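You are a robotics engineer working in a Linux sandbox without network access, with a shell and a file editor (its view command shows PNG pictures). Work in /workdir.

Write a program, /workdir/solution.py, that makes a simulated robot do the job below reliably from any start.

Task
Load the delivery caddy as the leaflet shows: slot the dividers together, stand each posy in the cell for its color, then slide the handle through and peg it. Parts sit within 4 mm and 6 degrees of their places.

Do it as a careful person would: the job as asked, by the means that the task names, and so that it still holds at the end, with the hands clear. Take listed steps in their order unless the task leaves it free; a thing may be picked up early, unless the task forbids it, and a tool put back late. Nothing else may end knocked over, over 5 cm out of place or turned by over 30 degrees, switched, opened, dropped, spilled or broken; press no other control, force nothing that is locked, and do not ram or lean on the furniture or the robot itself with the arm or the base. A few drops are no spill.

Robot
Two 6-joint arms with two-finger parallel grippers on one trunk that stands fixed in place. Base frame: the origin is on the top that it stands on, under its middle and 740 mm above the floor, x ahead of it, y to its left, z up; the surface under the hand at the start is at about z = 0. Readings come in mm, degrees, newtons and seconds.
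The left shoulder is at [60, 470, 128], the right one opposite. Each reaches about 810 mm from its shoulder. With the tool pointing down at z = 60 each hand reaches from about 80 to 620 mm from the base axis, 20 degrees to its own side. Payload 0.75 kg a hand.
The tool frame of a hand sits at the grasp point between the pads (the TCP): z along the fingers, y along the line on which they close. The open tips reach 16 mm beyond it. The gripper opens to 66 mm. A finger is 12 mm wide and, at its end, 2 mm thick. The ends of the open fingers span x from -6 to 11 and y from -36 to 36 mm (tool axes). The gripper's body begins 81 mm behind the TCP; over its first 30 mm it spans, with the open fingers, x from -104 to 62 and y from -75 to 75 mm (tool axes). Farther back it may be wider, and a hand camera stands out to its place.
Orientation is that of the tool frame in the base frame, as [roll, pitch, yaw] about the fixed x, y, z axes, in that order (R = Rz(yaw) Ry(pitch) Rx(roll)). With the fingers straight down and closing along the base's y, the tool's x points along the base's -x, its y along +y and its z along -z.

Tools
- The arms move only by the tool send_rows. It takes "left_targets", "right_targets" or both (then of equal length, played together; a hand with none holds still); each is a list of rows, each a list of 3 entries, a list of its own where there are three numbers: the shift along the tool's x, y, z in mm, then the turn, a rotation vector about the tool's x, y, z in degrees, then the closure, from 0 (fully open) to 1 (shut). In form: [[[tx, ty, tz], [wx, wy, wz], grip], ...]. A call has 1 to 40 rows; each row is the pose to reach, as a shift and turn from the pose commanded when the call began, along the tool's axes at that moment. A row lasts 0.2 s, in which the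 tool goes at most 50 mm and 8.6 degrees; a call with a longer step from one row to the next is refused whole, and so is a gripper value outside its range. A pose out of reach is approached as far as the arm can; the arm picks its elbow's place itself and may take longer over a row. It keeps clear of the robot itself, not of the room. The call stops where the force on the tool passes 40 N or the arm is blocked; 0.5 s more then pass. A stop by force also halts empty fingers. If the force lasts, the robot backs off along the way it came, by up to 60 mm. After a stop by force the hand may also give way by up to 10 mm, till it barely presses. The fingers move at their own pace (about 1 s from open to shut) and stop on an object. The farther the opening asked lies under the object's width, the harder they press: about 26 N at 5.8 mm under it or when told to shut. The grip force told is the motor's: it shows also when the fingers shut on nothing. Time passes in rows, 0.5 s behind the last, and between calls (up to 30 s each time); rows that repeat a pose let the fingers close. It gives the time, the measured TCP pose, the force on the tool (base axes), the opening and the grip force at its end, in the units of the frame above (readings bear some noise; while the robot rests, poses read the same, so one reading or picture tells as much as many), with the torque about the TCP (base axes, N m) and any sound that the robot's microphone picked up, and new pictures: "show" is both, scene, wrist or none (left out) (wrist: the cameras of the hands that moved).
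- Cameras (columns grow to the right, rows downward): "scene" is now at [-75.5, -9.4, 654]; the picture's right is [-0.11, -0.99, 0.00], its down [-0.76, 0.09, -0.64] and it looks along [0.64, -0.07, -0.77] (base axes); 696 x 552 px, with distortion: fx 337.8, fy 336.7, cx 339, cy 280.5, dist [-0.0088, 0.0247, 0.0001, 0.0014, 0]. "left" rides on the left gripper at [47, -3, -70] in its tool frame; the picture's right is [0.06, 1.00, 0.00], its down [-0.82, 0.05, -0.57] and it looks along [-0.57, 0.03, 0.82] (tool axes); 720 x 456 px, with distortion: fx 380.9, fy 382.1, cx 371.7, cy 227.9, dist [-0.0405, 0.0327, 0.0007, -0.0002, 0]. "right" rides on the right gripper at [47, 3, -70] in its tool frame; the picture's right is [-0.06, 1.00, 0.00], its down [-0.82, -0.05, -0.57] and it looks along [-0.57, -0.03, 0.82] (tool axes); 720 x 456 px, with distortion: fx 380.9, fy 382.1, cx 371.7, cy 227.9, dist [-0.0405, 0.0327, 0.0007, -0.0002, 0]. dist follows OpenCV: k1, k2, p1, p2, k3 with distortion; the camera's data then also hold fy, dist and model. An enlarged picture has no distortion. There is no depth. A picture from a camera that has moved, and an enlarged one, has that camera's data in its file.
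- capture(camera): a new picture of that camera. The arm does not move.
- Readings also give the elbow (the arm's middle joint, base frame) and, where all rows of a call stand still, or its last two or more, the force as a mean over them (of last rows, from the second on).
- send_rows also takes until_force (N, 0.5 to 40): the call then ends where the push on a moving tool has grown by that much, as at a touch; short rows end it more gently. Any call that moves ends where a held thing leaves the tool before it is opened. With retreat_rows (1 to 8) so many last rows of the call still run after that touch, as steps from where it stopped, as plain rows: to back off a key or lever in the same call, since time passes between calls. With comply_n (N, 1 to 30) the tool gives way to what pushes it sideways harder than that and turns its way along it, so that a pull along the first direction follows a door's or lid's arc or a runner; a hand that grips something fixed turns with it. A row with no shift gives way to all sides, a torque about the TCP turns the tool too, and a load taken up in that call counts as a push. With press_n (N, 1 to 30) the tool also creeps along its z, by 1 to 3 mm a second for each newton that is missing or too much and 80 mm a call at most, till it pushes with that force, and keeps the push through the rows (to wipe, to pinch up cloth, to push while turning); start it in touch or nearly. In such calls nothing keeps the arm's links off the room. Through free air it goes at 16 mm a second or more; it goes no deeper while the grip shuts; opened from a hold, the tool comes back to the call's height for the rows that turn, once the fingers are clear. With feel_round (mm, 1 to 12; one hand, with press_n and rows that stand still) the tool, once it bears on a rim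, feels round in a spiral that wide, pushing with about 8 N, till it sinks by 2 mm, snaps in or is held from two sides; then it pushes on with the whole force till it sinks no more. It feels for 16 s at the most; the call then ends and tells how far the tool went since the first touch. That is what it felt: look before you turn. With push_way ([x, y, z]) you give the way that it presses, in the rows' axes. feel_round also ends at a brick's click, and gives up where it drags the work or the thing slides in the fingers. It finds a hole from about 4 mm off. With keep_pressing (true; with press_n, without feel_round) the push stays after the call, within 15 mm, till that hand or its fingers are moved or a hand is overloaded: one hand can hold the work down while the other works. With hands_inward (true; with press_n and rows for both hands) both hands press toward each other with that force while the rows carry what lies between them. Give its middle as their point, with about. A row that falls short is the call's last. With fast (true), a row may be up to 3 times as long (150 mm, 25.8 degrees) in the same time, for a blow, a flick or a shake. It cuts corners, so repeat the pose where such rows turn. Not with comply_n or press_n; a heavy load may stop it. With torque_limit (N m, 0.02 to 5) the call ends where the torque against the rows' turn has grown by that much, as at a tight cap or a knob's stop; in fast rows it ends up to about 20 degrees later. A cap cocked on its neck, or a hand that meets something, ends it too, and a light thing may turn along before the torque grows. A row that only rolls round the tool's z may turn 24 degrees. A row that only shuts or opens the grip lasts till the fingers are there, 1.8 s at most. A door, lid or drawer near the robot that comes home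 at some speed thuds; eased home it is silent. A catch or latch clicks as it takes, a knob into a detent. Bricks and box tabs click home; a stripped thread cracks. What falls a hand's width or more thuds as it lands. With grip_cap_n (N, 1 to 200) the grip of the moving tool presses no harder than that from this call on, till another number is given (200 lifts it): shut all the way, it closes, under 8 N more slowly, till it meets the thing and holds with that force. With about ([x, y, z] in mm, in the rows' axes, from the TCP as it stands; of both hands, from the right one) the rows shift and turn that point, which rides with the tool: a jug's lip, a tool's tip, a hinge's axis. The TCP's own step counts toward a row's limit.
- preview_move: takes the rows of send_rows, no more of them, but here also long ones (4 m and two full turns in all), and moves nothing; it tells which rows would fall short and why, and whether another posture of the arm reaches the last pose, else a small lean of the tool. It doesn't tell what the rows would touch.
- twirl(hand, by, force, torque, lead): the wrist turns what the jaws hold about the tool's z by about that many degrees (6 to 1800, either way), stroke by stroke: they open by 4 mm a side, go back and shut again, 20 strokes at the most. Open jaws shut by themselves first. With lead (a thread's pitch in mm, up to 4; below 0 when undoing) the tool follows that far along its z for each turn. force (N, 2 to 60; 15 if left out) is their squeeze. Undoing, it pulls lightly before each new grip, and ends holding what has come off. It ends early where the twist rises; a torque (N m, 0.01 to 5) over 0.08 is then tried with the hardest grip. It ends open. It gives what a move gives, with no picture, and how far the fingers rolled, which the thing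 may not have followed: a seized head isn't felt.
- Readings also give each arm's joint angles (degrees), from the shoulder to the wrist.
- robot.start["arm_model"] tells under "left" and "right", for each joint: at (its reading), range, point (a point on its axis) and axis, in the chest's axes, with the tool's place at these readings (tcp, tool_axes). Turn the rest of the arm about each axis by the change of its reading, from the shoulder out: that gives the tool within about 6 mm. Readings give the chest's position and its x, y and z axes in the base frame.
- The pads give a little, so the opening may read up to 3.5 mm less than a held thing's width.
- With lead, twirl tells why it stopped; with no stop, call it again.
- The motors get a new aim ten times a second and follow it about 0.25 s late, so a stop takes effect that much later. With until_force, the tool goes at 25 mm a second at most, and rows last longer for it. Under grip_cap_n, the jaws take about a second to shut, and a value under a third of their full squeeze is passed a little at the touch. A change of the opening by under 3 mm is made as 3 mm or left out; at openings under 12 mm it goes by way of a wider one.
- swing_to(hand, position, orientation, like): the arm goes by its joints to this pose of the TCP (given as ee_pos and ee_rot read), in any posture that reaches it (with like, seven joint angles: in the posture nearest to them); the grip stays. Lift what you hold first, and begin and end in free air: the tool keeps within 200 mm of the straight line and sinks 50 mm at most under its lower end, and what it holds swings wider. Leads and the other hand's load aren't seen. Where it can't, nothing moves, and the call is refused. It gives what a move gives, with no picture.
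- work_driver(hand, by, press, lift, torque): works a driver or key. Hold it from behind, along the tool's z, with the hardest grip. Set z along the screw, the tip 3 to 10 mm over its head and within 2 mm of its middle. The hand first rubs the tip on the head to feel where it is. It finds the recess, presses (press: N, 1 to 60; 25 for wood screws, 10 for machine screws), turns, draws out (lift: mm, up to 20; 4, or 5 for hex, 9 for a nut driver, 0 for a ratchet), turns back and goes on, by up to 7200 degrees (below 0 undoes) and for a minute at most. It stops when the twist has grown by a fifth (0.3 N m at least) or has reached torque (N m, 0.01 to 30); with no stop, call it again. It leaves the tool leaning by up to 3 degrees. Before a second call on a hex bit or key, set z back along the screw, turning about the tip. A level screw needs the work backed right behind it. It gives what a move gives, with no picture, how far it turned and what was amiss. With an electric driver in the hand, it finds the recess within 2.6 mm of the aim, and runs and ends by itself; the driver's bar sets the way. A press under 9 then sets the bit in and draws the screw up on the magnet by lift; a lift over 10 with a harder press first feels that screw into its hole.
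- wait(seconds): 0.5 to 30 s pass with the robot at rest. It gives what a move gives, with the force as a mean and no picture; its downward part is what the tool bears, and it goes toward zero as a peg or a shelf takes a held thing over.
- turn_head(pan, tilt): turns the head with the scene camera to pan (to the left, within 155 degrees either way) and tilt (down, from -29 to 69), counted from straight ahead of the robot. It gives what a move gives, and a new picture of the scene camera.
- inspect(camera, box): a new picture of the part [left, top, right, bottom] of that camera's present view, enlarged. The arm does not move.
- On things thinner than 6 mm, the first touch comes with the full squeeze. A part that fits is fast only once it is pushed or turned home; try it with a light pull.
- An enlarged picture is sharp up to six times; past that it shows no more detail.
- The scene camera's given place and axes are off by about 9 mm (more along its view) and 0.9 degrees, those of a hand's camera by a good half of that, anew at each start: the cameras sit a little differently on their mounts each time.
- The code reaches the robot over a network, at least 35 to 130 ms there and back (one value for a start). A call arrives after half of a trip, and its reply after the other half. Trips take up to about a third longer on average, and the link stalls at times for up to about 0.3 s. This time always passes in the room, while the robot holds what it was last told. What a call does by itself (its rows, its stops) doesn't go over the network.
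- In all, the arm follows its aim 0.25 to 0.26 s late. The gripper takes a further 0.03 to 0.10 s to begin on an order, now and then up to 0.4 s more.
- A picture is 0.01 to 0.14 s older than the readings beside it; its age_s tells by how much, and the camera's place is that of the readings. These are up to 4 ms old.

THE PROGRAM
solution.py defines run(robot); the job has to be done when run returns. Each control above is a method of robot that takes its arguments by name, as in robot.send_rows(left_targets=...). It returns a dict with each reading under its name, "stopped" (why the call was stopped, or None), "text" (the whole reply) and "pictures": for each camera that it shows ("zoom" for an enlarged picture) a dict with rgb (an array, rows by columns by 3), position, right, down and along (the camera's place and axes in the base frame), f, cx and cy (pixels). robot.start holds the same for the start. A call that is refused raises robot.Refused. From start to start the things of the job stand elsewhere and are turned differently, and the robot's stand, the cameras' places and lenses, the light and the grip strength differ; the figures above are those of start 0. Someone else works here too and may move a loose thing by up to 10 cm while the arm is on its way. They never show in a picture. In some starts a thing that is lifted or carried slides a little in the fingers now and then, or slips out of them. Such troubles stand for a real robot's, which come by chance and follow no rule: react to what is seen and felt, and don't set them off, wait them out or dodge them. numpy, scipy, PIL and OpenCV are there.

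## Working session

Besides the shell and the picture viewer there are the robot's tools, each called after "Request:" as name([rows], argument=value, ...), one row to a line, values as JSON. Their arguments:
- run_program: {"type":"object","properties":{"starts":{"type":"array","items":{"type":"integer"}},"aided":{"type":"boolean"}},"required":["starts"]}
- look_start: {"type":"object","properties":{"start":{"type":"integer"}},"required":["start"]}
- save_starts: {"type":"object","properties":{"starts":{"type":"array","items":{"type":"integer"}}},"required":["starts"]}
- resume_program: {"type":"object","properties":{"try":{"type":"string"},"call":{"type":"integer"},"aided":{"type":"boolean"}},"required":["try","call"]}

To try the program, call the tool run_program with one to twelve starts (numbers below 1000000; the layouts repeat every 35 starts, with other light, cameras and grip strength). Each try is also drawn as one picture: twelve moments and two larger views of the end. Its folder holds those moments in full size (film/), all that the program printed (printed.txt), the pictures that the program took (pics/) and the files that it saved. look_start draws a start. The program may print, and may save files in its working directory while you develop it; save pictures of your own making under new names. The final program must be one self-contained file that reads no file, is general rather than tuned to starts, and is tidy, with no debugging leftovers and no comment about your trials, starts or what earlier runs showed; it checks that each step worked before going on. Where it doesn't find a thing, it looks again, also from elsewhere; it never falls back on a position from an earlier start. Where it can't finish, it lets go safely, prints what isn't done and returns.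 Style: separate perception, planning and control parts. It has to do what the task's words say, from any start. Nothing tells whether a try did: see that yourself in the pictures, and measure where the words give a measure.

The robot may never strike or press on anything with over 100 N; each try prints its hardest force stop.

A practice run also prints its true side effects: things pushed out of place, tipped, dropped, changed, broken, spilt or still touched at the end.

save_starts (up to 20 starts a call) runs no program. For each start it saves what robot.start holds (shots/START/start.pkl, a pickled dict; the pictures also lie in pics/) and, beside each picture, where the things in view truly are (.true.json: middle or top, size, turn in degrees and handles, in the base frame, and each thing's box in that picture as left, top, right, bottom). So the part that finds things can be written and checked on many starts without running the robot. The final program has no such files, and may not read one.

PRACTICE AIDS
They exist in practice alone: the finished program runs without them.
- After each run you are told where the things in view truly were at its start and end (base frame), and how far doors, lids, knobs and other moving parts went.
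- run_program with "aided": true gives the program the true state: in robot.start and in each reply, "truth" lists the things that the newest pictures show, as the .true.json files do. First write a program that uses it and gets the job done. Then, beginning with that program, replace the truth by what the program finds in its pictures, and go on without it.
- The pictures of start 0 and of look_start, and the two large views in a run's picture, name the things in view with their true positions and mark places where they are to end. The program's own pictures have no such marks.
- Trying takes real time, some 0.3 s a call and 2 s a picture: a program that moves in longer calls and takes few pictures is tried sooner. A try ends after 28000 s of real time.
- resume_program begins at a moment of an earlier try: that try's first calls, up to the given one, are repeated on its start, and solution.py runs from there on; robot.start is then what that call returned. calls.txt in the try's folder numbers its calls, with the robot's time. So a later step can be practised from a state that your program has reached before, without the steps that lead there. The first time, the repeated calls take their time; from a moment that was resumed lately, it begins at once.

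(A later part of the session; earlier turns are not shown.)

```bash
cd /workdir/dev && cat src/g_plan.py
```

```text
# ======================================================================================
# Planning: how each part can be held and how it goes in
# ======================================================================================
STANDOFF = 55.0                 # how far behind a grasp the open hand stops to look

Grips = namedtuple("Grips", "poses widths prices symmetries force lift")
Stage = namedtuple("Stage", "pose look tolerance")
Pick = namedtuple("Pick", "arm grip width")
Insert = namedtuple("Insert", "arm stages")
Lay = namedtuple("Lay", "arm pose")
HandOver = namedtuple("HandOver", "arm pose pick")


def grip(point, lean, overhang, roll=0.0):
    """The tool's pose in a thing's frame, the fingertips reaching past the point by the overhang."""
    return shift(point) @ turn(X * roll) @ pointing(0, lean) @ shift(-PAD_X, 0, overhang - 16)


def grips_from(entries, symmetries, force, lift):
    """From (pose, width, price) entries; lift is how far the thing is first raised straight up."""
    return Grips(*(np.array(column) for column in zip(*entries)), symmetries, force, lift)


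def divider_grips(places):
    upright = [(grip((x, 0, 34), lean, 8), 4, abs(x) / 100 + (lean / 60) ** 2)
               for x in places for lean in range(-30, 61, 15)]
    flat = [(grip((x, 0, 22), lean, 0.5, roll), DIVIDER_HEIGHT, 3 + abs(x) / 100 + abs(lean) / 20)
            for x in places for lean in (0, 20) for roll in (90, -90)]
    return grips_from(upright + flat, rotations(2, [0, 180]), 200, 50)


GRIPS = {
    "long divider": divider_grips((-84, -42, -21, 21, 42, 84)),
    "short divider": divider_grips((-36, -24, 24, 36)),
    "posy": grips_from([(grip((0, 0, 68), lean, 8), 28, price) for lean, price in
                        ((0, 1.0), (45, 0), (55, 0), (65, 0.1), (80, 0.3))], rotations(2, range(0, 360, 10)), 20, 50),
    "bar": grips_from([(grip((x, 0, 0), lean, 5), 18, (lean / 60) ** 2) for x in (153, -153) for lean in range(-30, 46, 15)],
                      np.array([turn(180 * axis) for axis in (0 * X, X, Y, Z)]), 200, 35),
    "peg": grips_from([(grip((0, 0, 11), side * lean, 4), 16, 0.2 * (side < 0)) for lean in range(50, 131, 10) for side in (1, -1)]
                      + [(grip((0, 0, -3), 0, 4, roll), SHANK + 20, 4) for roll in (90, -90)], rotations(2, range(0, 360, 10)), 20, 22),
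}


def ways_in(step, handle):
    """The alternative ways to a step's seat: stages of the thing's pose in the caddy's frame. At
    some the cameras look; at those with a tolerance it hangs free and is brought that close."""
    def stage(*offset, look=False, tolerance=None, spin=(0, 0, 0)):
        return Stage(step.seat @ shift(offset) @ turn(spin), look, tolerance)

    if step.kind == "long divider":     # lowered askew past the posts, then swung in above the ribs
        return [[stage(0, 0, 72, spin=Z * skew), stage(0, 0, 52, spin=Z * skew * 0.7, tolerance=1.2),
                 stage(0, 0, 51, look=True, tolerance=1.4), stage(0, 0, 35), stage(0, 0, 22, look=True), stage(0, 0, -0.5)]
                for skew in (20, -20)]
    if step.kind == "short divider":    # one corner dips in and feels for its wall, then the other follows
        return [[stage(3 * s, 0, 66, spin=Y * -5 * s), stage(3 * s, 0, 57, spin=Y * -5 * s, tolerance=1.2),
                 stage(3 * s, 0, 46, spin=Y * -5 * s), stage(-2.6 * s, 0, 45, spin=Y * -5 * s),
                 stage(-2.6 * s, 0, 35, spin=Y * -1 * s), stage(0, 0, 30, look=True), stage(0, 0, 14), stage(0, 0, -0.5)]
                for s in (1, -1)]
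    if step.kind == "posy":
        return [[stage(0, 0, 72), stage(0, 0, 52, tolerance=1.5), stage(0, 0, 36),
                 stage(0, 0, 7, look=True, tolerance=1.2), stage(0, 0, -0.5)]]
    if step.kind == "bar":
        return [[stage(s * 326, 0, 0), stage(s * 309, 0, 0, tolerance=1.6), stage(s * 292, 0, 0),
                 stage(s * 280, 0, 0, look=True), stage(s * 200, 0, 0), stage(s * 130, 0, 0), stage(s * 60, 0, 0, look=True),
                 stage(s * 47, 0, 0, tolerance=1.8), stage(s * 30, 0, 0), stage(s * 18, 0, 0, look=True),
                 stage(0, 0, 0, tolerance=1.5)] for s in (1, -1)]
    side = np.sign(step.seat[0, 3])
    x, y, z = handle[:3, 3] + PEG_HOLE * side * np.sign(handle[0, 0]) * handle[:3, 0] + 9 * Z - step.seat[:3, 3]
    return [[stage(x + side * 6, y, z + 46), stage(x, y, z + 31, tolerance=1.1), stage(x, y, z + 15, look=True),
             stage(0, y, z)]]


# ======================================================================================
# Planning: postures, clearance, routes and the next move
# ======================================================================================
def strain(q):
    """How awkward postures are: 0 for easy ones, infinite where the arm must not go."""
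    least, low = np.array([[-70, -70, 27, -160, 12, -165], [-40, -25, 50, -100, 30, -135]])
    high, most = np.array([[110, 55, 138, 100, 100, 135], [140, 66, 162, 160, 117, 165]])
    beyond = np.maximum((low - q) / (low - least), (q - high) / (most - high)).clip(0, None)
    return np.where((beyond <= 1).all(-1), 2 * (beyond ** 2).sum(-1), np.inf)


def hand_balls(opening):
    """Centres, for each opening given, and radii of the balls that stand for a hand."""
    balls = np.vstack([FINGERS[1].balls, FINGERS[-1].balls, HAND_BODY.balls])
    sides = np.repeat([0.5, -0.5, 0], [len(FINGERS[1].balls)] * 2 + [len(HAND_BODY.balls)])
    return balls[:, :3] + np.multiply.outer(opening, np.outer(sides, Y)), balls[:, 3]


def clearance(centres, radii, obstacles, enough=25.0):
    """The least gap between each set of balls and the obstacles, counted up to what is enough."""
    radii = np.broadcast_to(radii, centres.shape[:-1])
    gaps, reach = np.full(radii.shape, enough), radii[..., None] + enough
    low, high = (centres - reach).reshape(-1, 3).min(0), (centres + reach).reshape(-1, 3).max(0)
    for thing in obstacles:
        shape = thing.shape
        box = apply(thing.pose, cuboid(*np.c_[shape.low, shape.high].ravel()))
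        if (box.max(0) > low).all() and (box.min(0) < high).all():
            local = (centres - thing.position) @ thing.pose[:3, :3]
            near = ((local > shape.low - reach) & (local < shape.high + reach)).all(-1)
            gaps[near] = np.minimum(gaps[near], shape.distance(local[near]) - radii[near])
    return gaps.min(-1)


class Planner:
    """Chooses arms, grips and routes in the scene as it was last seen."""

    DETOUR = 3.0                # the price of setting a thing down or handing it over on the way
    SLIP = 0.12                 # how far a carried thing may swing in the fingers, in radians
    ROOM = np.array([18.0, 20.0, 140.0])    # kept in transit from things, from clutter and from the table

    def __init__(self, rig, scene):
        self.rig, self.scene, self.random = rig, scene, np.random.default_rng(0)

    def obstacles(self, but=None):
        return self.rig.fixtures() + [thing for thing in self.scene.things if thing is not but]

    def gaps(self, arm, q, opening, obstacles, load=None):
        """Gaps of the arm at these joints to the obstacles, to unknown clutter and to the table."""
        centres, radii = hand_balls(opening)
        if load:
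            centres = np.vstack([centres, apply(arm.hold, load.shape.balls[:, :3])])
            radii = np.r_[radii, load.shape.balls[:, 3] + self.SLIP * norm(centres[len(radii):], axis=1)]
        _, fore, tool = (arm.model.base @ link for link in arm.model.chain(q + arm.model.errors[:6]))
        centres = np.concatenate([apply(tool, centres), apply(fore, FOREARM_BODY.balls[:, :3])], axis=-2)
        radii = np.r_[radii, FOREARM_BODY.balls[:, 3]]
        return np.stack([clearance(centres, radii, obstacles), (self.scene.clutter.distance(centres) - radii).min(-1),
                         (centres[..., 2] - radii).min(-1)], -1)

    def price(self, arm, paths, opening, obstacles):
        """The price of leading the hand through each of the paths of tool poses."""
        q = arm.model.joints(paths)
        price = strain(q).max(-1)
        fit = np.isfinite(price) & (np.ptp(q, axis=-2).max(-1) < 100) & ((paths @ [0, 0, -100, 1])[..., 2].min(-1) > 50)
        fit &= np.abs(paths[..., -1, 2, 1]) < 0.6 + paths[..., -1, 2, 3] / 800
        price[~fit] = np.inf
        if fit.any():
            opening = np.broadcast_to(opening, fit.shape)[fit][:, None]
            things, clutter, table = self.gaps(arm, q[fit], opening, obstacles).min(1).T
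            crowding = 4 * np.exp(-things.clip(-3, None) / 3) + (10 - clutter).clip(0, None) / 8
            price[fit] += np.where((things > -2) & (table > -1), crowding + 6 * (things < 0.5), np.inf)
        return price

    def grip_prices(self, arm, thing, poses, grips, widths):
        """For each symmetry and grip, the price of taking the thing through the poses, with the
        open hand coming or going at the last one."""
        carried = np.array(poses) @ (GRIPS[thing.kind].symmetries[:, None] @ grips)[:, :, None]
        backed = carried[:, :, -1:] @ np.array([shift(-f * STANDOFF * Z) for f in (0.33, 0.66, 1)])
        paths = np.concatenate([carried, backed], axis=2)
        return self.price(arm, paths, open_for(widths), self.obstacles(but=thing)) + 8 * np.abs(carried[:, :, -1, 2, 1])

    def rest_prices(self, arm, thing, pose, grips, widths):
        return self.grip_prices(arm, thing, [shift(GRIPS[thing.kind].lift * Z) @ pose, pose], grips, widths)

    def way_prices(self, arm, thing, ways, grips, widths):
        return np.array([self.grip_prices(arm, thing, [self.scene.caddy.pose @ way[i].pose for i in (0, len(way) // 2, -1)],
                                          grips, widths) for way in ways])

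    def free_spots(self, thing):
        """Poses in which the thing can rest on bare table between the arms, well spread."""
        rest = LOOKS[thing.kind].rests[0]
        yaws = [0] if thing.kind == "posy" else range(0, 360, 45)
        places = np.array(list(itertools.product(range(100, 480, 15), range(-240, 241, 15))))
        poses = np.array([[flat_pose(x, y, yaw) @ rest for yaw in yaws] for x, y in places])
        centres, radii = apply(poses, thing.shape.balls[:, :3]), thing.shape.balls[:, 3]
        room = np.minimum(clearance(centres, radii, self.obstacles(but=thing), 40.0),
                          (self.scene.clutter.distance(centres) - radii).min(-1))
        merit, chosen = room.max(1) - 0.1 * np.abs(places[:, 1]) - 0.05 * np.abs(places[:, 0] - 180), []
        for i in np.argsort(-merit):
            if len(chosen) < (10 if thing.kind == "posy" else 4) and all(norm(places[i] - places[j]) > 70 for j in chosen):
                chosen.append(i)
        return poses[chosen][room[chosen] > 12]

    def next_move(self, thing, ways, directly=True):
        """The price of bringing the thing to the end of one of the ways, and the first move of that."""
        grips, arms = GRIPS[thing.kind], list(self.rig.arms.values())
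        holder = next((arm for arm in arms if arm.held is thing), None)
        if holder:
            poses, widths, picks = inv(holder.hold)[None], np.array([holder.opening]), {holder: np.zeros((1, 1))}
        else:
            poses, widths = grips.poses, grips.widths
            picks = {arm: self.rest_prices(arm, thing, thing.pose, poses, widths) + grips.prices for arm in arms}
        starts = {arm: prices.min(0) for arm, prices in picks.items() if np.isfinite(prices).any()}
        options = [(np.inf, None, None)]
        for arm, start in starts.items() if directly else ():
            price, (w, s, g) = cheapest(start + self.way_prices(arm, thing, ways, poses, widths))
            options.append((price, g, Insert(arm, [stage._replace(pose=stage.pose @ grips.symmetries[s]) for stage in ways[w]])))
        if starts and min(option[0] for option in options) > min(s.min() for s in starts.values()) + self.DETOUR:
            ends = {arm: self.way_prices(arm, thing, ways, grips.poses, grips.widths).min((0, 1)) + grips.prices for arm in arms}
            detours = self.hand_overs if "divider" in thing.kind else self.stopovers
            if any(np.isfinite(end).any() for end in ends.values()):
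                options += detours(thing, starts, poses, widths, ends)
        price, g, move = min(options, key=lambda option: option[0])
        if move and not holder:
            move = Pick(move.arm, grips.symmetries[picks[move.arm][:, g].argmin()] @ poses[g], widths[g])
        return price, move

    def stopovers(self, thing, starts, poses, widths, ends):
        """Options of setting the thing down where it can be taken anew."""
        grips = GRIPS[thing.kind]
        for spot in self.free_spots(thing):
            onward = min([20.0] + [(self.rest_prices(arm, thing, spot, grips.poses, grips.widths) + end).min()
                                   for arm, end in ends.items() if np.isfinite(end).any()])
            for arm, start in starts.items():
                price, (s, g) = cheapest(start + self.rest_prices(arm, thing, spot, poses, widths))
                yield price + onward + self.DETOUR, g, Lay(arm, spot @ grips.symmetries[s])

    def hand_overs(self, thing, starts, poses, widths, ends):
        """Options of passing the thing to the other hand, high above the table."""
        grips = GRIPS[thing.kind]
        for (giver, start), yaw, roll in itertools.product(starts.items(), range(0, 180, 30), (0, 60, -60)):
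            taker, station = self.rig.other(giver), flat_pose(240, 0, yaw, 260) @ turn(X * roll)
            given = self.grip_prices(giver, thing, [station], poses, widths) + start
            taken = self.grip_prices(taker, thing, [station], grips.poses, grips.widths) + np.minimum(ends[taker], 20 + grips.prices)
            totals = given[:, :, None, None] + taken
            for index in np.argsort(totals, axis=None)[:min(150, np.isfinite(totals).sum())]:
                s, g, t, h = np.unravel_index(index, totals.shape)
                first, second = grips.symmetries[s] @ poses[g], grips.symmetries[t] @ grips.poses[h]
                centres, radii = hand_balls(open_for(grips.widths[h]))
                if clearance(apply(second, centres), radii, hand_parts(first, open_for(widths[g]))) > 12:
                    pick = Pick(taker, inv(grips.symmetries[s]) @ second, grips.widths[h])
                    yield totals[s, g, t, h] + self.DETOUR, g, HandOver(giver, station @ grips.symmetries[s], pick)
                    break

    def viewpoints(self, arm, target, distances, yaws=(-180, 180), leans=(-20, 45), spins=(-150, 150)):
        """Postures, well clear of everything, in which the hand's camera sees the target past the fingers."""
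        sight = unit([-0.33, 0, 0.94])
        yaw, lean, spin, distance = np.random.default_rng(0).uniform(*zip(yaws, leans, spins, distances), (1000, 4)).T
        poses = pointing(yaw, lean) @ np.array([turn(sight * angle) for angle in spin])
        poses[:, :3, 3] = target - np.einsum("nij,nj->ni", poses[:, :3, :3], arm.model.camera[:3, 3] + np.outer(distance, sight))
        q = arm.model.joints(poses)
        q = q[strain(q) < 0.5]
        return q[(self.gaps(arm, q, FULL_OPENING, self.obstacles()) >= (25, 30, 200)).all(1)] if len(q) else q

    def lookout(self, arm):
        """A posture on the arm's own side from which its camera sees the caddy."""
        target = self.scene.caddy.position.round(-1) + 80 * Z
        q = self.viewpoints(arm, target, (430, 540), np.sort(np.multiply((-45, -100), arm.model.side)), (25, 42), (0, 0))
        if not len(q):
            return arm.model.joints(arm.model.parked)
        aside = (arm.model.tool(q)[:, :3, 3] - target) * (1, arm.model.side, 1)
        return q[np.argmin(strain(q) + norm(aside - (-150, 310, 220), axis=1) / 100)]

    def searching_postures(self):
        """Arms and postures that show the table from near by, first where the scene camera can't see it."""
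        places = lattice(range(60, 661, 20), range(-480, 621, 20), [8])
        places = places[self.scene.clutter.distance(places + 120 * Z) > 0]
        places = places[clearance(places[:, None], 0.0, self.obstacles()) > 5]
        interest = np.where(self.rig.lens("scene").shows(places, self.obstacles()), 1.0, 8.0)
        nearby = norm(places[:, None] - places, axis=2) < 150
        for _ in range(10):
            middle = np.argmax(nearby @ interest)
            options = []
            for arm in self.rig.arms.values():
                for q in self.viewpoints(arm, places[middle], (320, 430))[:12]:
                    lens = self.rig.lens(arm.hand, q)
                    options.append((lens.shows(places, self.obstacles()) & (norm(places - lens.eye, axis=1) < 480), arm, q))
            interest[nearby[middle]] *= 0.6
            if options:
                shown, arm, q = max(options, key=lambda option: interest @ option[0])
                interest[shown] *= 0.05
                yield arm, q

    def leg(self, arm, a, b):
        """Joint readings from a to b, a thing in the hand staying as high and as upright as at the ends."""
        fractions = np.linspace(0, 1, int(np.abs((b - a) * [1, 1, 1, 0.5, 0.5, 0.5]).max() / 1.2) + 3)
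        q = a + np.outer(fractions, b - a)
        if arm.held and arm.held.kind != "peg":
            poses = arm.model.tool(q)
            poses[:, 2, 3] = np.linspace(poses[0, 2, 3], poses[-1, 2, 3], len(q))
            up = (poses @ arm.hold)[:, :3, 2]
            wanted = unit(up[0] + np.outer(fractions, up[-1] - up[0]))
            swing = unit(np.cross(up, wanted)) * np.arccos((up * wanted).sum(1).clip(-1, 1))[:, None]
            poses[:, :3, :3] = Rotation.from_rotvec(swing).as_matrix() @ poses[:, :3, :3]
            q = arm.model.joints(poses)
        return q

    def route(self, arm, goal):
        """Legs from where the arm is to the goal's joint readings, by a lazily checked roadmap."""
        ends = np.array([arm.q, goal])
        if np.isnan(ends).any():
            raise Setback(f"a pose is out of the {arm.hand} arm's reach")
        obstacles = self.obstacles(but=arm.held) + self.rig.other(arm).parts()
        opening = max(arm.opening, FULL_OPENING * (1 - arm.closure))
        end_gaps, end_places = self.gaps(arm, ends, opening, obstacles, arm.held), arm.model.tool(ends)[:, :3, 3]
        steepest = max(120, ends[:, 4].max() + 1)

        def clear(q, care):
            if np.isnan(q).any() or np.abs(np.diff(q, axis=0)).max() > 12 or not 8 < q[:, 4].min() <= q[:, 4].max() < steepest:
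                return False
            away = norm(arm.model.tool(q)[:, None, :3, 3] - end_places, axis=2)[..., None]
            needed = np.minimum((end_gaps - 2 + away * [0.08, 0.1, 0.6] * care).min(1), self.ROOM * care)
            return all((self.gaps(arm, q[::n], opening, obstacles, arm.held) >= needed[::n]).all() for n in (7, 1))

        along = arm.model.tool(np.nan_to_num(self.leg(arm, *ends)))
        anchors = along[np.linspace(0, len(along) - 1, 5).astype(int)]
        anchors[:, :3, 3] = 0
        anchors = list(zip(np.linspace(*end_places, 5), anchors))
        sway = (0, 0, 30) if arm.held and arm.held.kind == "posy" else (18, 18, 25)
        for care, scattered in ((1.0, 8), (0.7, 20), (0.4, 40)):
            lifts = [shift(place + z * Z) @ pose for place, pose in anchors for z in (40, 80, 130, 190)]
            lifts += [shift(place) @ pose @ shift(-70 * Z) for place, pose in anchors]
            lifts += [shift(place + self.random.uniform((-150, -120, 20), (80, 120, 240))) @ turn(self.random.normal(0, sway)) @ pose
                      for place, pose in anchors * scattered]
            nodes = arm.model.joints(np.array(lifts))
            nodes = nodes[np.isfinite(strain(nodes))]
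            nodes = np.vstack([ends] + [q for q in nodes if clear(np.array([q, q]), care)])
            lengths = norm((nodes[:, None] - nodes) * [1, 1, 1, 0.5, 0.5, 0.4], axis=2) + 12
            legs = {}
            for _ in range(600):
                reached, before = dijkstra(lengths, indices=0, return_predecessors=True)
                if np.isinf(reached[1]):
                    break
                hops, node = [], 1
                while node:
                    hops, node = [(before[node], node)] + hops, before[node]
                for i, j in [hop for hop in hops if hop not in legs]:
                    legs[i, j] = self.leg(arm, nodes[i], nodes[j])
                    if not clear(legs[i, j], care):
                        lengths[i, j] = lengths[j, i] = np.inf
                        break
                else:
                    return [legs[hop] for hop in hops]
        raise Setback(f"there is no clear route for the {arm.hand} arm")


def open_for(width):
    """The opening with which the fingers come to a grip of that width, and leave it."""
    return np.interp(width, (4, 16, 18, 28, 46), (21, 29, 35, 51, 62))


def cheapest(prices):
    return prices.min(), np.unravel_index(prices.argmin(), prices.shape)
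```

```bash
cd /workdir/dev && cat src/h_control.py
```

```text
# ======================================================================================
# Control
# ======================================================================================
class Stopped(Setback):
    """The robot ended a call early."""


class Arm:
    """Drives one arm along joint paths, allowing for the friction and the sag of its joints."""

    ROW_SHIFT, ROW_TURN, ROWS = 49.0, 8.5, 40

    def __init__(self, rig, hand):
        self.rig, self.hand = rig, hand
        self.command = self.read_pose()
        self.model = ArmModel(hand, inv(self.command) @ told_pose(rig.robot.start["pictures"][hand]))
        self.closure = 0.0
        self.load = np.zeros(6)         # lasting part of the command's offset, per joint
        self.wander = np.zeros(6)       # passing part
        self.held, self.hold = None, None   # the thing in the fingers and its pose in the tool's frame
        self.taken_from = None          # the pose in which that thing rested
        self.in_step = False            # whether self.command is known to be the robot's own

    def read_pose(self):
        pose = shift(self.rig.readings[self.hand + "_ee_pos"])
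        pose[:3, :3] = Rotation.from_euler("xyz", self.rig.readings[self.hand + "_ee_rot"], degrees=True).as_matrix()
        return pose

    @property
    def q(self):
        coarse = np.delete(self.rig.readings[self.hand + "_joint angles"], 2)
        fine = self.model.solve(self.read_pose())
        return 0.7 * fine + 0.3 * coarse if np.all(np.abs(fine - coarse) < 1) else coarse

    @property
    def pose(self):
        return self.model.tool(self.q)

    @property
    def opening(self):
        return self.rig.readings[self.hand + "_opening"]

    def parts(self):
        return self.model.parts(self.q, self.opening)

    def send(self, commands, **options):
        """Plays commanded poses as rows, dividing steps that are too long for one."""
        poses = []
        for before, after in zip([self.command] + list(commands), commands):
            step = twist_of(inv(before) @ after)
            n = int(max(norm(step[:3]) / self.ROW_SHIFT, norm(step[3:]) / self.ROW_TURN)) + 1
            poses += list(between(before, after, np.arange(1, n + 1) / n))
        for first in range(0, len(poses), self.ROWS):
            part = np.array(poses[first:first + self.ROWS])
            rows = [[t[:3].tolist(), t[3:].tolist(), self.closure] for t in twist_of(inv(self.command) @ part).round(4)]
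            reply = self.rig.call("send_rows", **{self.hand + "_targets": rows}, **options)
            self.command = part[-1]
            if reply["stopped"] or "out of reach" in reply["text"]:
                self.command, self.in_step = self.model.chain(self.q + self.model.friction(self.q)[0])[2], False
            if self.held and self.opening < 1.2:
                thing, self.held = self.held, None
                thing.pose = None
                raise Stopped(f"the {thing} slipped out of the {self.hand} hand")
            if reply["stopped"] or "out of reach" in reply["text"]:
                raise Stopped(f"the {self.hand} arm stopped: {reply['stopped'] or 'out of reach'}")

    def resynchronise(self):
        """Gives the arm an absolute command where it is; only in free air."""
        self.command = self.model.chain(self.q + self.model.friction(self.q)[0])[2]
        self.rig.call("swing_to", hand=self.hand, position=self.command[:3, 3].tolist(),
                      orientation=Rotation.from_matrix(self.command[:3, :3]).as_euler("xyz", degrees=True).tolist(),
                      like=list(self.rig.readings[self.hand + "_joint angles"]))
        self.in_step = True

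    def follow(self, path, rest=0, learn=True):
        """Moves through joint readings, one a row. Each joint is commanded at the edge of its
        friction band on the side that it goes to; what is left over at the end is learnt."""
        start, path = self.q, np.atleast_2d(path)
        if np.isnan(path).any():
            raise Setback(f"a pose is out of the {self.hand} arm's reach")
        way = np.clip(np.diff(np.vstack([start, path]), axis=0) / 0.04, -1, 1)
        middle, half = self.model.friction(path)
        wander = np.outer(0.88 ** np.arange(1, len(path) + 1), self.wander)
        commands = list(self.model.chain(path + middle + way * half + self.load + wander)[2])
        self.wander = wander[-1]
        self.send(commands + commands[-1:] * rest)
        if learn:
            short = np.clip(path[-1] - self.q, -1.5, 1.5)
            self.wander = self.wander + 0.7 * short
            self.load = np.clip(self.load + 0.08 * short, -0.6, 0.6)

    def travel(self, legs):
        """Goes along the legs of a route, easing into and out of each."""
        rows = []
        for leg in legs:
            tools = self.model.tool(leg)
            steps = twist_of(inv(tools[:-1]) @ tools[1:])
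            pace = np.maximum(norm(steps[:, :3], axis=1) / 38, norm(steps[:, 3:], axis=1) / 7.5) * (1.3 if self.held else 1)
            done = np.r_[0, np.cumsum(pace + 1e-9)]
            speed = np.convolve(np.ones(int(done[-1]) + 1), (0.25, 0.4, 0.25, 0.08, 0.02))
            rows += list(np.array([np.interp(np.cumsum(speed) / speed.sum() * done[-1], done, q) for q in leg.T]).T)
        self.follow(rows)

    def glide(self, pose, step=12.0, spin=5.0, rest=0, learn=True):
        """Moves the tool straight to the pose."""
        gap = twist_of(inv(self.pose) @ pose)
        n = int(max(norm(gap[:3]) / step, norm(gap[3:]) / spin)) + 1
        self.follow(self.model.joints(between(self.pose, pose, np.arange(1, n + 1) / n)), rest, learn)

    def settle(self, pose, tolerance, points=((0, 0, 0),), axes=np.eye(4), tries=10):
        """Corrects till the points of the tool's frame are within the tolerance (along the given
        axes) of where the pose has them. Tells whether they are."""
        for attempt in range(tries + 1):
            off = (apply(self.pose, points) - apply(pose, points)) @ axes[:3, :3]
            if np.all(np.abs(off) <= tolerance) and norm(turn_of(inv(self.pose) @ pose)) < 1.2:
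                return True
            if attempt < tries:
                self.glide(pose)
        return False

    def wiggle(self, pose, way, radius):
        """Circles round the pose, across the way, so that what the hand pushes can find its opening."""
        across = np.linalg.svd([way])[2][1:]
        angles, radii = np.arange(17) * np.pi / 4, radius * np.interp(np.arange(17), (0, 5, 14, 16), (0.4, 1, 1, 0))
        offsets = radii[:, None] * np.c_[np.cos(angles), np.sin(angles)] @ across
        self.follow(self.model.joints(np.array([shift(offset) @ pose for offset in offsets])), learn=False)

    def rest(self):
        self.send([self.command])

    def open_on_the_way(self, opening):
        self.closure = float(np.clip(1 - opening / FULL_OPENING, 0, 1))

    def set_opening(self, opening, **options):
        self.open_on_the_way(opening)
        self.send([self.command] * 2, **options)


class Rig:
    """The robot: its latest readings, its arms and its cameras."""

    def __init__(self, robot):
        self.robot, self.readings = robot, robot.start
        self.arms = {hand: Arm(self, hand) for hand in HANDS}
        self.scene_mount = np.eye(4)
        self.lenses = {name: View(p, told_pose(p)) for name, p in robot.start["pictures"].items()}

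    def call(self, name, **arguments):
        reply = getattr(self.robot, name)(**arguments)
        if "left_ee_pos" in reply:
            self.readings = reply
            for arm in self.arms.values():
                if arm.held:
                    arm.held.pose = arm.pose @ arm.hold
        return reply

    def held(self):
        return [arm.held for arm in self.arms.values() if arm.held]

    def other(self, arm):
        return next(a for a in self.arms.values() if a is not arm)

    def place_view(self, camera, view):
        """Gives the view its true pose and marks what the robot hides in it."""
        if camera == "scene":
            view.pose = view.told @ self.scene_mount
        else:
            model = self.arms[camera].model
            view.pose = model.tool(model.joints_of_picture(view.told)) @ model.camera
        return view

    def fixtures(self):
        return [Thing("pole", np.eye(4), shape=CAMERA_POLE)] + [arm.model.foot() for arm in self.arms.values()]

    def mask_robot(self, view):
        for part in self.fixtures() + [p for arm in self.arms.values() for p in arm.parts()]:
            distance = max(norm(part.position - view.eye), 60)
            for piece in part.shape.pieces:
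                view.cover(apply(part.pose, piece), (1.5 if distance < 150 else 3) * view.focal[0] / distance, view.blind)
        return view

    def lens(self, camera, q=None):
        """A view that tells where the camera sees things now, or would with its arm at these joints."""
        lens, arm = self.lenses[camera], self.arms.get(camera)
        lens.pose = arm.model.tool(arm.q if q is None else q) @ arm.model.camera if arm else lens.told @ self.scene_mount
        return lens

    def look(self, camera, points=None, border=12.0):
        """A picture from the camera; with points, enlarged to them and a border (mm) round them."""
        lens = self.lens(camera)
        picture = None
        if points is not None and lens.depth(points).min() > 20:
            pixels, rim = lens.project(points), border * lens.focal[0] / lens.depth(points).mean()
            low, high = np.clip(pixels.min(0) - rim, 0, lens.size), np.clip(pixels.max(0) + rim, 0, lens.size)
            part = max(((high - low) / lens.size).max(), 1 / 6 if camera == "scene" else 1 / 3)
            if part < 0.85:
                low = np.clip((low + high - part * lens.size) / 2, 0, (1 - part) * lens.size)
                box = np.rint(np.r_[low, low + part * lens.size]).astype(int).tolist()
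                picture = self.call("inspect", camera=camera, box=box)["pictures"]["zoom"]
        if picture is None:
            picture = self.call("capture", camera=camera)["pictures"][camera]
        return self.mask_robot(self.place_view(camera, View(picture, None)))

    def panorama(self, columns=3, rows=2):
        """One sharp view of the whole working area, joined from enlarged pictures."""
        lens = self.lens("scene")
        area = lens.project([(x, y, z) for x, reach, z in ((-40, 380, 0), (130, 600, 0), (700, 600, 200)) for y in (reach, -reach)])
        low, high = np.clip(area.min(0), 0, lens.size), np.clip(area.max(0), 0, lens.size)
        tile = lens.size * ((high - low) / (columns, rows) / lens.size).max() * 1.06
        corners = itertools.product(np.linspace(low[0], high[0] - tile[0], columns), np.linspace(low[1], high[1] - tile[1], rows))
        pictures = [self.call("inspect", camera="scene", box=np.rint(np.r_[c, c + tile]).astype(int).tolist())["pictures"]["zoom"]
                    for c in corners]
        f = 900.0
        cx, cy = (lens.centre - low - 4) * f / lens.focal
        size = ((high - low - 8) * f / lens.focal).astype(int)
        rgb = np.zeros((*size[::-1], 3), np.uint8)
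        for p in pictures:
            k = f / p["f"]
            warp = np.array([[k, 0, cx - 0.5 - k * (p["cx"] - 0.5)], [0, k, cy - 0.5 - k * (p["cy"] - 0.5)]])
            part = cv2.warpAffine(np.asarray(p["rgb"]), warp, size, flags=cv2.INTER_CUBIC, borderMode=cv2.BORDER_REPLICATE)
            inside = cv2.warpAffine(np.ones(np.shape(p["rgb"])[:2], np.uint8), warp, size, flags=cv2.INTER_NEAREST) > 0
            shared = inside & rgb.any(2)
            gain = (rgb[shared].sum(0) + 1.0) / (part[shared].sum(0) + 1.0)
            rgb[inside] = np.clip(part[inside] * gain + 0.5, 0, 255)
        return self.mask_robot(self.place_view("scene", View({**pictures[0], "rgb": rgb, "f": f, "cx": cx, "cy": cy}, None)))

    def aim_head(self, pan, tilt):
        picture = self.call("turn_head", pan=pan, tilt=tilt)["pictures"]["scene"]
        self.lenses["scene"] = View(picture, told_pose(picture))
```

```bash
cd /workdir/dev && cat src/i_job.py
```

```text
# ======================================================================================
# The job
# ======================================================================================
class Jammed(Setback):
    """A thing does not go on into its seat."""


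class Job:
    """Works through the steps, checking each, and looks again when one goes wrong."""

    SETBACKS = 7                # borne in one step before giving up
    SIGHTINGS = 7               # of the caddy, to calibrate an arm

    def __init__(self, robot):
        self.rig = Rig(robot)
        self.arms = list(self.rig.arms.values())
        self.scene = Scene(self.rig)
        self.planner = Planner(self.rig, self.scene)
        self.placed = {}        # the thing of each step that is done, by the step's name

    # Getting about and looking round

    def travel(self, arm, goal):
        if norm(arm.q - goal) < 2 and norm(arm.pose[:3, 3] - arm.model.tool(goal)[:3, 3]) < 6:
            return
        if not arm.in_step:
            arm.resynchronise()
        arm.travel(self.planner.route(arm, goal))

    def stand_by(self, arm):
        """Takes the arm to its own side, from where its camera watches the caddy."""
        self.travel(arm, self.planner.lookout(arm))

    def park(self):
        for arm in sorted(self.arms, key=lambda a: -a.model.side * a.pose[1, 3]):
            self.travel(arm, arm.model.joints(arm.model.parked))

    def first_look(self):
        self.park()
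        for pan, tilt in ((0, 56), (0, 48), (20, 56), (-20, 56)):
            self.rig.aim_head(pan, tilt)
            with suppress(Astray):
                return self.scene.survey()
        raise Astray("the caddy is not in sight")

    def look_for(self, wanted):
        """Looks at the whole table, then from near by with the hands' cameras, till the test is met."""
        self.park()
        self.scene.survey()
        if wanted():
            return
        for arm, q in self.planner.searching_postures():
            other = self.rig.other(arm)
            self.travel(other, other.model.joints(other.model.parked))
            self.travel(arm, q)
            self.scene.update(self.rig.look(arm.hand))
            if wanted():
                return
        raise Astray("a part is nowhere to be seen")

    def calibrate(self, arm):
        """Looks at the caddy from the postures that tell most about the arm's errors."""
        calibration, caddy = Calibration(arm.model), self.scene.caddy
        postures = self.planner.viewpoints(arm, caddy.position + 50 * Z, (240, 400))
        for _ in range(min(2 * self.SIGHTINGS, len(postures))):
            doubts = calibration.doubt(postures)
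            best = np.argmax(np.log1p((doubts / calibration.MODEL_NOISE) ** 2).sum(1) - norm(postures - arm.q, axis=1) / 400)
            self.travel(arm, postures[best])
            arm.rest()
            view = self.rig.look(arm.hand)
            spread = np.clip(1.5 * doubts[best], (2, 2, 2, 0.6, 0.6, 0.6), (9, 9, 9, 3, 3, 3))
            fit = camera_from_caddy(view, caddy, spread, self.scene.others(caddy))
            if fit.good(0.7, 250):
                calibration.add(view, fit)
            if len(calibration.sightings) == self.SIGHTINGS:
                break
            postures = np.delete(postures, best, axis=0)
        self.stand_by(arm)
        if len(calibration.sightings) < self.SIGHTINGS or np.median(norm(calibration.misfits(), axis=1)) > 4:
            raise Astray(f"the {arm.hand} hand's camera does not find the caddy")
        if self.scene.check_caddy() > 1.5:
            raise Astray("the caddy has been moved")

    # Handling a thing

    def grasp(self, thing, arm, grip, width):
        arm.open_on_the_way(open_for(width))
        self.travel(arm, arm.model.joints(thing.pose @ grip @ shift(-STANDOFF * Z)))
        self.scene.check_before_grasp(arm, thing)
        self.scene.glance()
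        arm.glide(thing.pose @ grip @ shift(-0.6 * STANDOFF * Z))
        try:
            arm.settle(thing.pose @ grip, 1.2, tries=5)
            arm.set_opening(0, grip_cap_n=GRIPS[thing.kind].force)
            if not max(1.2, width - 4.5) < arm.opening < width + 6:
                raise Astray(f"the fingers missed the {thing}")
        except Setback:
            self.release(arm)
            raise
        hold = inv(arm.pose) @ thing.pose
        arm.held, arm.hold = thing, shift(-apply(hold @ grip, (PAD_X, 0, 9))[1] * Y) @ hold

    def pick(self, thing, arm, grip, width):
        self.grasp(thing, arm, grip, width)
        arm.taken_from, thing.carrier = thing.pose, None
        arm.glide(shift(GRIPS[thing.kind].lift * Z) @ arm.pose)

    def release(self, arm):
        arm.held = None
        arm.set_opening(max(open_for(arm.opening + 1) * (arm.closure == 1), arm.opening))
        arm.glide(arm.pose @ shift(-STANDOFF * Z))

    def lay(self, arm, pose):
        self.travel(arm, arm.model.joints(shift(35 * Z) @ pose @ inv(arm.hold)))
        self.scene.check_in_hand(arm)
        arm.glide(shift(8 * Z) @ pose @ inv(arm.hold))
        arm.glide(shift(-0.5 * Z) @ pose @ inv(arm.hold), step=4, learn=False)
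        self.release(arm)

    def hand_over(self, arm, pose, pick):
        self.travel(arm, arm.model.joints(pose @ inv(arm.hold)))
        self.scene.check_in_hand(arm)
        self.grasp(arm.held, *pick)
        pick.arm.taken_from = arm.taken_from
        self.release(arm)

    def aim(self, arm, stage):
        return self.scene.caddy.pose @ stage.pose @ inv(arm.hold)

    def advance(self, arm, stage, way):
        """Takes the held thing to a stage of its way in, and makes sure that it has got there."""
        def lag():
            return (self.aim(arm, stage) - arm.pose)[:3, 3] @ way

        caddy_before = self.scene.caddy.position
        arm.glide(self.aim(arm, stage), step=8, learn=bool(stage.tolerance))
        for radius in (2.0, 3.5):
            if lag() > 4.5:
                arm.wiggle(self.aim(arm, stage), way, radius)
        if stage.look and lag() <= 4.5:
            self.scene.check_in_hand(arm)
            if norm(self.scene.caddy.position - caddy_before) > 9 or lag() > 8:
                raise Jammed(f"the {arm.held} pushes against the caddy")
            if not stage.tolerance:
                arm.glide(self.aim(arm, stage), learn=False)
        elif lag() > 4.5:
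            raise Jammed(f"the {arm.held} does not go in")
        if stage.tolerance:
            arm.settle(self.aim(arm, stage), stage.tolerance, apply(arm.hold, arm.held.shape.corners), tries=7)

    def insert(self, step, arm, stages):
        thing, planned = arm.held, self.aim(arm, stages[0])
        self.travel(arm, arm.model.joints(planned))
        self.scene.check_in_hand(arm)
        if norm(twist_of(inv(planned) @ self.aim(arm, stages[0]))) > 8:
            return      # it has slid in the fingers, so the way in is planned anew
        arm.glide(self.aim(arm, stages[0]))
        way = self.scene.caddy.pose[:3, :3] @ unit((stages[-1].pose - stages[0].pose)[:3, 3])
        passed = []
        try:
            for stage in stages[1:]:
                passed.append(arm.pose)
                self.advance(arm, stage, way)
        except Setback:
            for pose in passed[::-1] if arm.held else []:
                arm.glide(pose, learn=False)
            raise
        self.release(arm)
        thing.carrier, thing.seat, self.placed[step.name] = self.scene.caddy, stages[-1].pose, thing
        self.review([step])

    # The steps

    def review(self, steps):
        """Measures the things of these steps; a step whose thing is out of place is undone."""
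        steps = [step for step in steps if step.name in self.placed]
        views = self.scene.caddy_views([self.placed[step.name] for step in steps])
        for step in steps:
            if not self.scene.check_seat(views, self.placed[step.name], step):
                del self.placed[step.name]
                raise Setback(f"{step.name} is not in its place")

    def make_move(self, step, things, directly=True):
        """Makes the best next move that brings one of the things nearer to the step's seat."""
        ways = ways_in(step, self.placed.get(HANDLE.name, HANDLE).seat)
        plans = [(*self.planner.next_move(thing, ways, directly), thing) for thing in things]
        _, move, thing = min(plans, key=lambda plan: plan[0])
        if move is None:
            self.put_back()
            raise Setback(f"no way was found to bring the {thing} to its place")
        self.stand_by(self.rig.other(move.arm))
        if isinstance(move, Pick):
            self.pick(thing, *move)
        elif isinstance(move, Lay):
            self.lay(*move)
        elif isinstance(move, HandOver):
            self.hand_over(*move)
        else:
            self.insert(step, *move)

    def spare(self, step, how_many=1):
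        """The things that could serve for the step, looked for if need be."""
        def enough():
            return self.scene.caddy.pose is not None and len(self.scene.spare(step)) >= how_many

        if not enough():
            self.look_for(enough)
        return self.scene.spare(step)

    def free_pegs(self):
        """Lays aside pegs that the handle's ends would put out of the hands' reach."""
        ends = apply(self.scene.caddy.pose, [BAR_HALF * X, -BAR_HALF * X])
        for peg in sorted(self.spare(STEPS[-1], 2), key=lambda peg: peg not in self.rig.held()):
            if not self.rig.held() and norm(ends - peg.position, axis=1).min() < 100:
                self.make_move(STEPS[-1], [peg], directly=False)
            if peg in self.rig.held():
                self.make_move(STEPS[-1], [peg], directly=False)

    def place(self, step):
        if step is HANDLE:
            self.free_pegs()
        for _ in range(10):
            self.make_move(step, self.rig.held() or self.spare(step))
            if step.name in self.placed:
                return
        raise Setback(f"{step.name} gets no nearer to its place")

    def put_back(self):
        for arm in self.arms:
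            if arm.held:
                self.lay(arm, arm.taken_from)

    def recover(self, thoroughly):
        """Frees a hand that has lost its thing, and brings the picture of the scene up to date."""
        for arm in self.arms:
            if arm.closure == 1 and not arm.held:
                self.release(arm)
        for view in [self.rig.panorama()] + [self.rig.look(hand) for hand in HANDS]:
            self.scene.update(view)
        if thoroughly or self.scene.caddy.pose is None:
            self.look_for(lambda: self.scene.caddy.pose is not None)

    def persist(self, action, *arguments):
        """Tries the action till it works, looking round after each setback."""
        for attempt in range(self.SETBACKS):
            try:
                if attempt:
                    self.recover(thoroughly=attempt % 2 == 0)
                return action(*arguments)
            except Setback as setback:
                print(f"Setback: {setback}.")
        raise Setback("too many setbacks")

    def undone(self):
        return [step for step in STEPS if step.name not in self.placed]

    def next_step(self):
        """Does the first step that is not done, and after the last of a kind checks all of that kind."""
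        for step in self.undone()[:1]:
            self.place(step)
            if step.kind in ("posy", "peg") and all(other.kind != step.kind for other in self.undone()):
                for arm in self.arms:
                    self.stand_by(arm)
                self.review([other for other in STEPS if other.kind == step.kind])

    def work(self):
        self.first_look()
        for arm in self.arms:
            self.persist(self.calibrate, arm)
        for _ in range(2 * len(STEPS)):
            self.persist(self.next_step)


def run(robot):
    job = Job(robot)
    try:
        job.work()
    except Setback as setback:
        print(f"Giving up: {setback}.")
        with suppress(Setback):
            job.put_back()
    with suppress(Setback):
        job.park()
    print("Not done: " + ", ".join(step.name for step in job.undone()) if job.undone() else "The caddy is loaded.")
```

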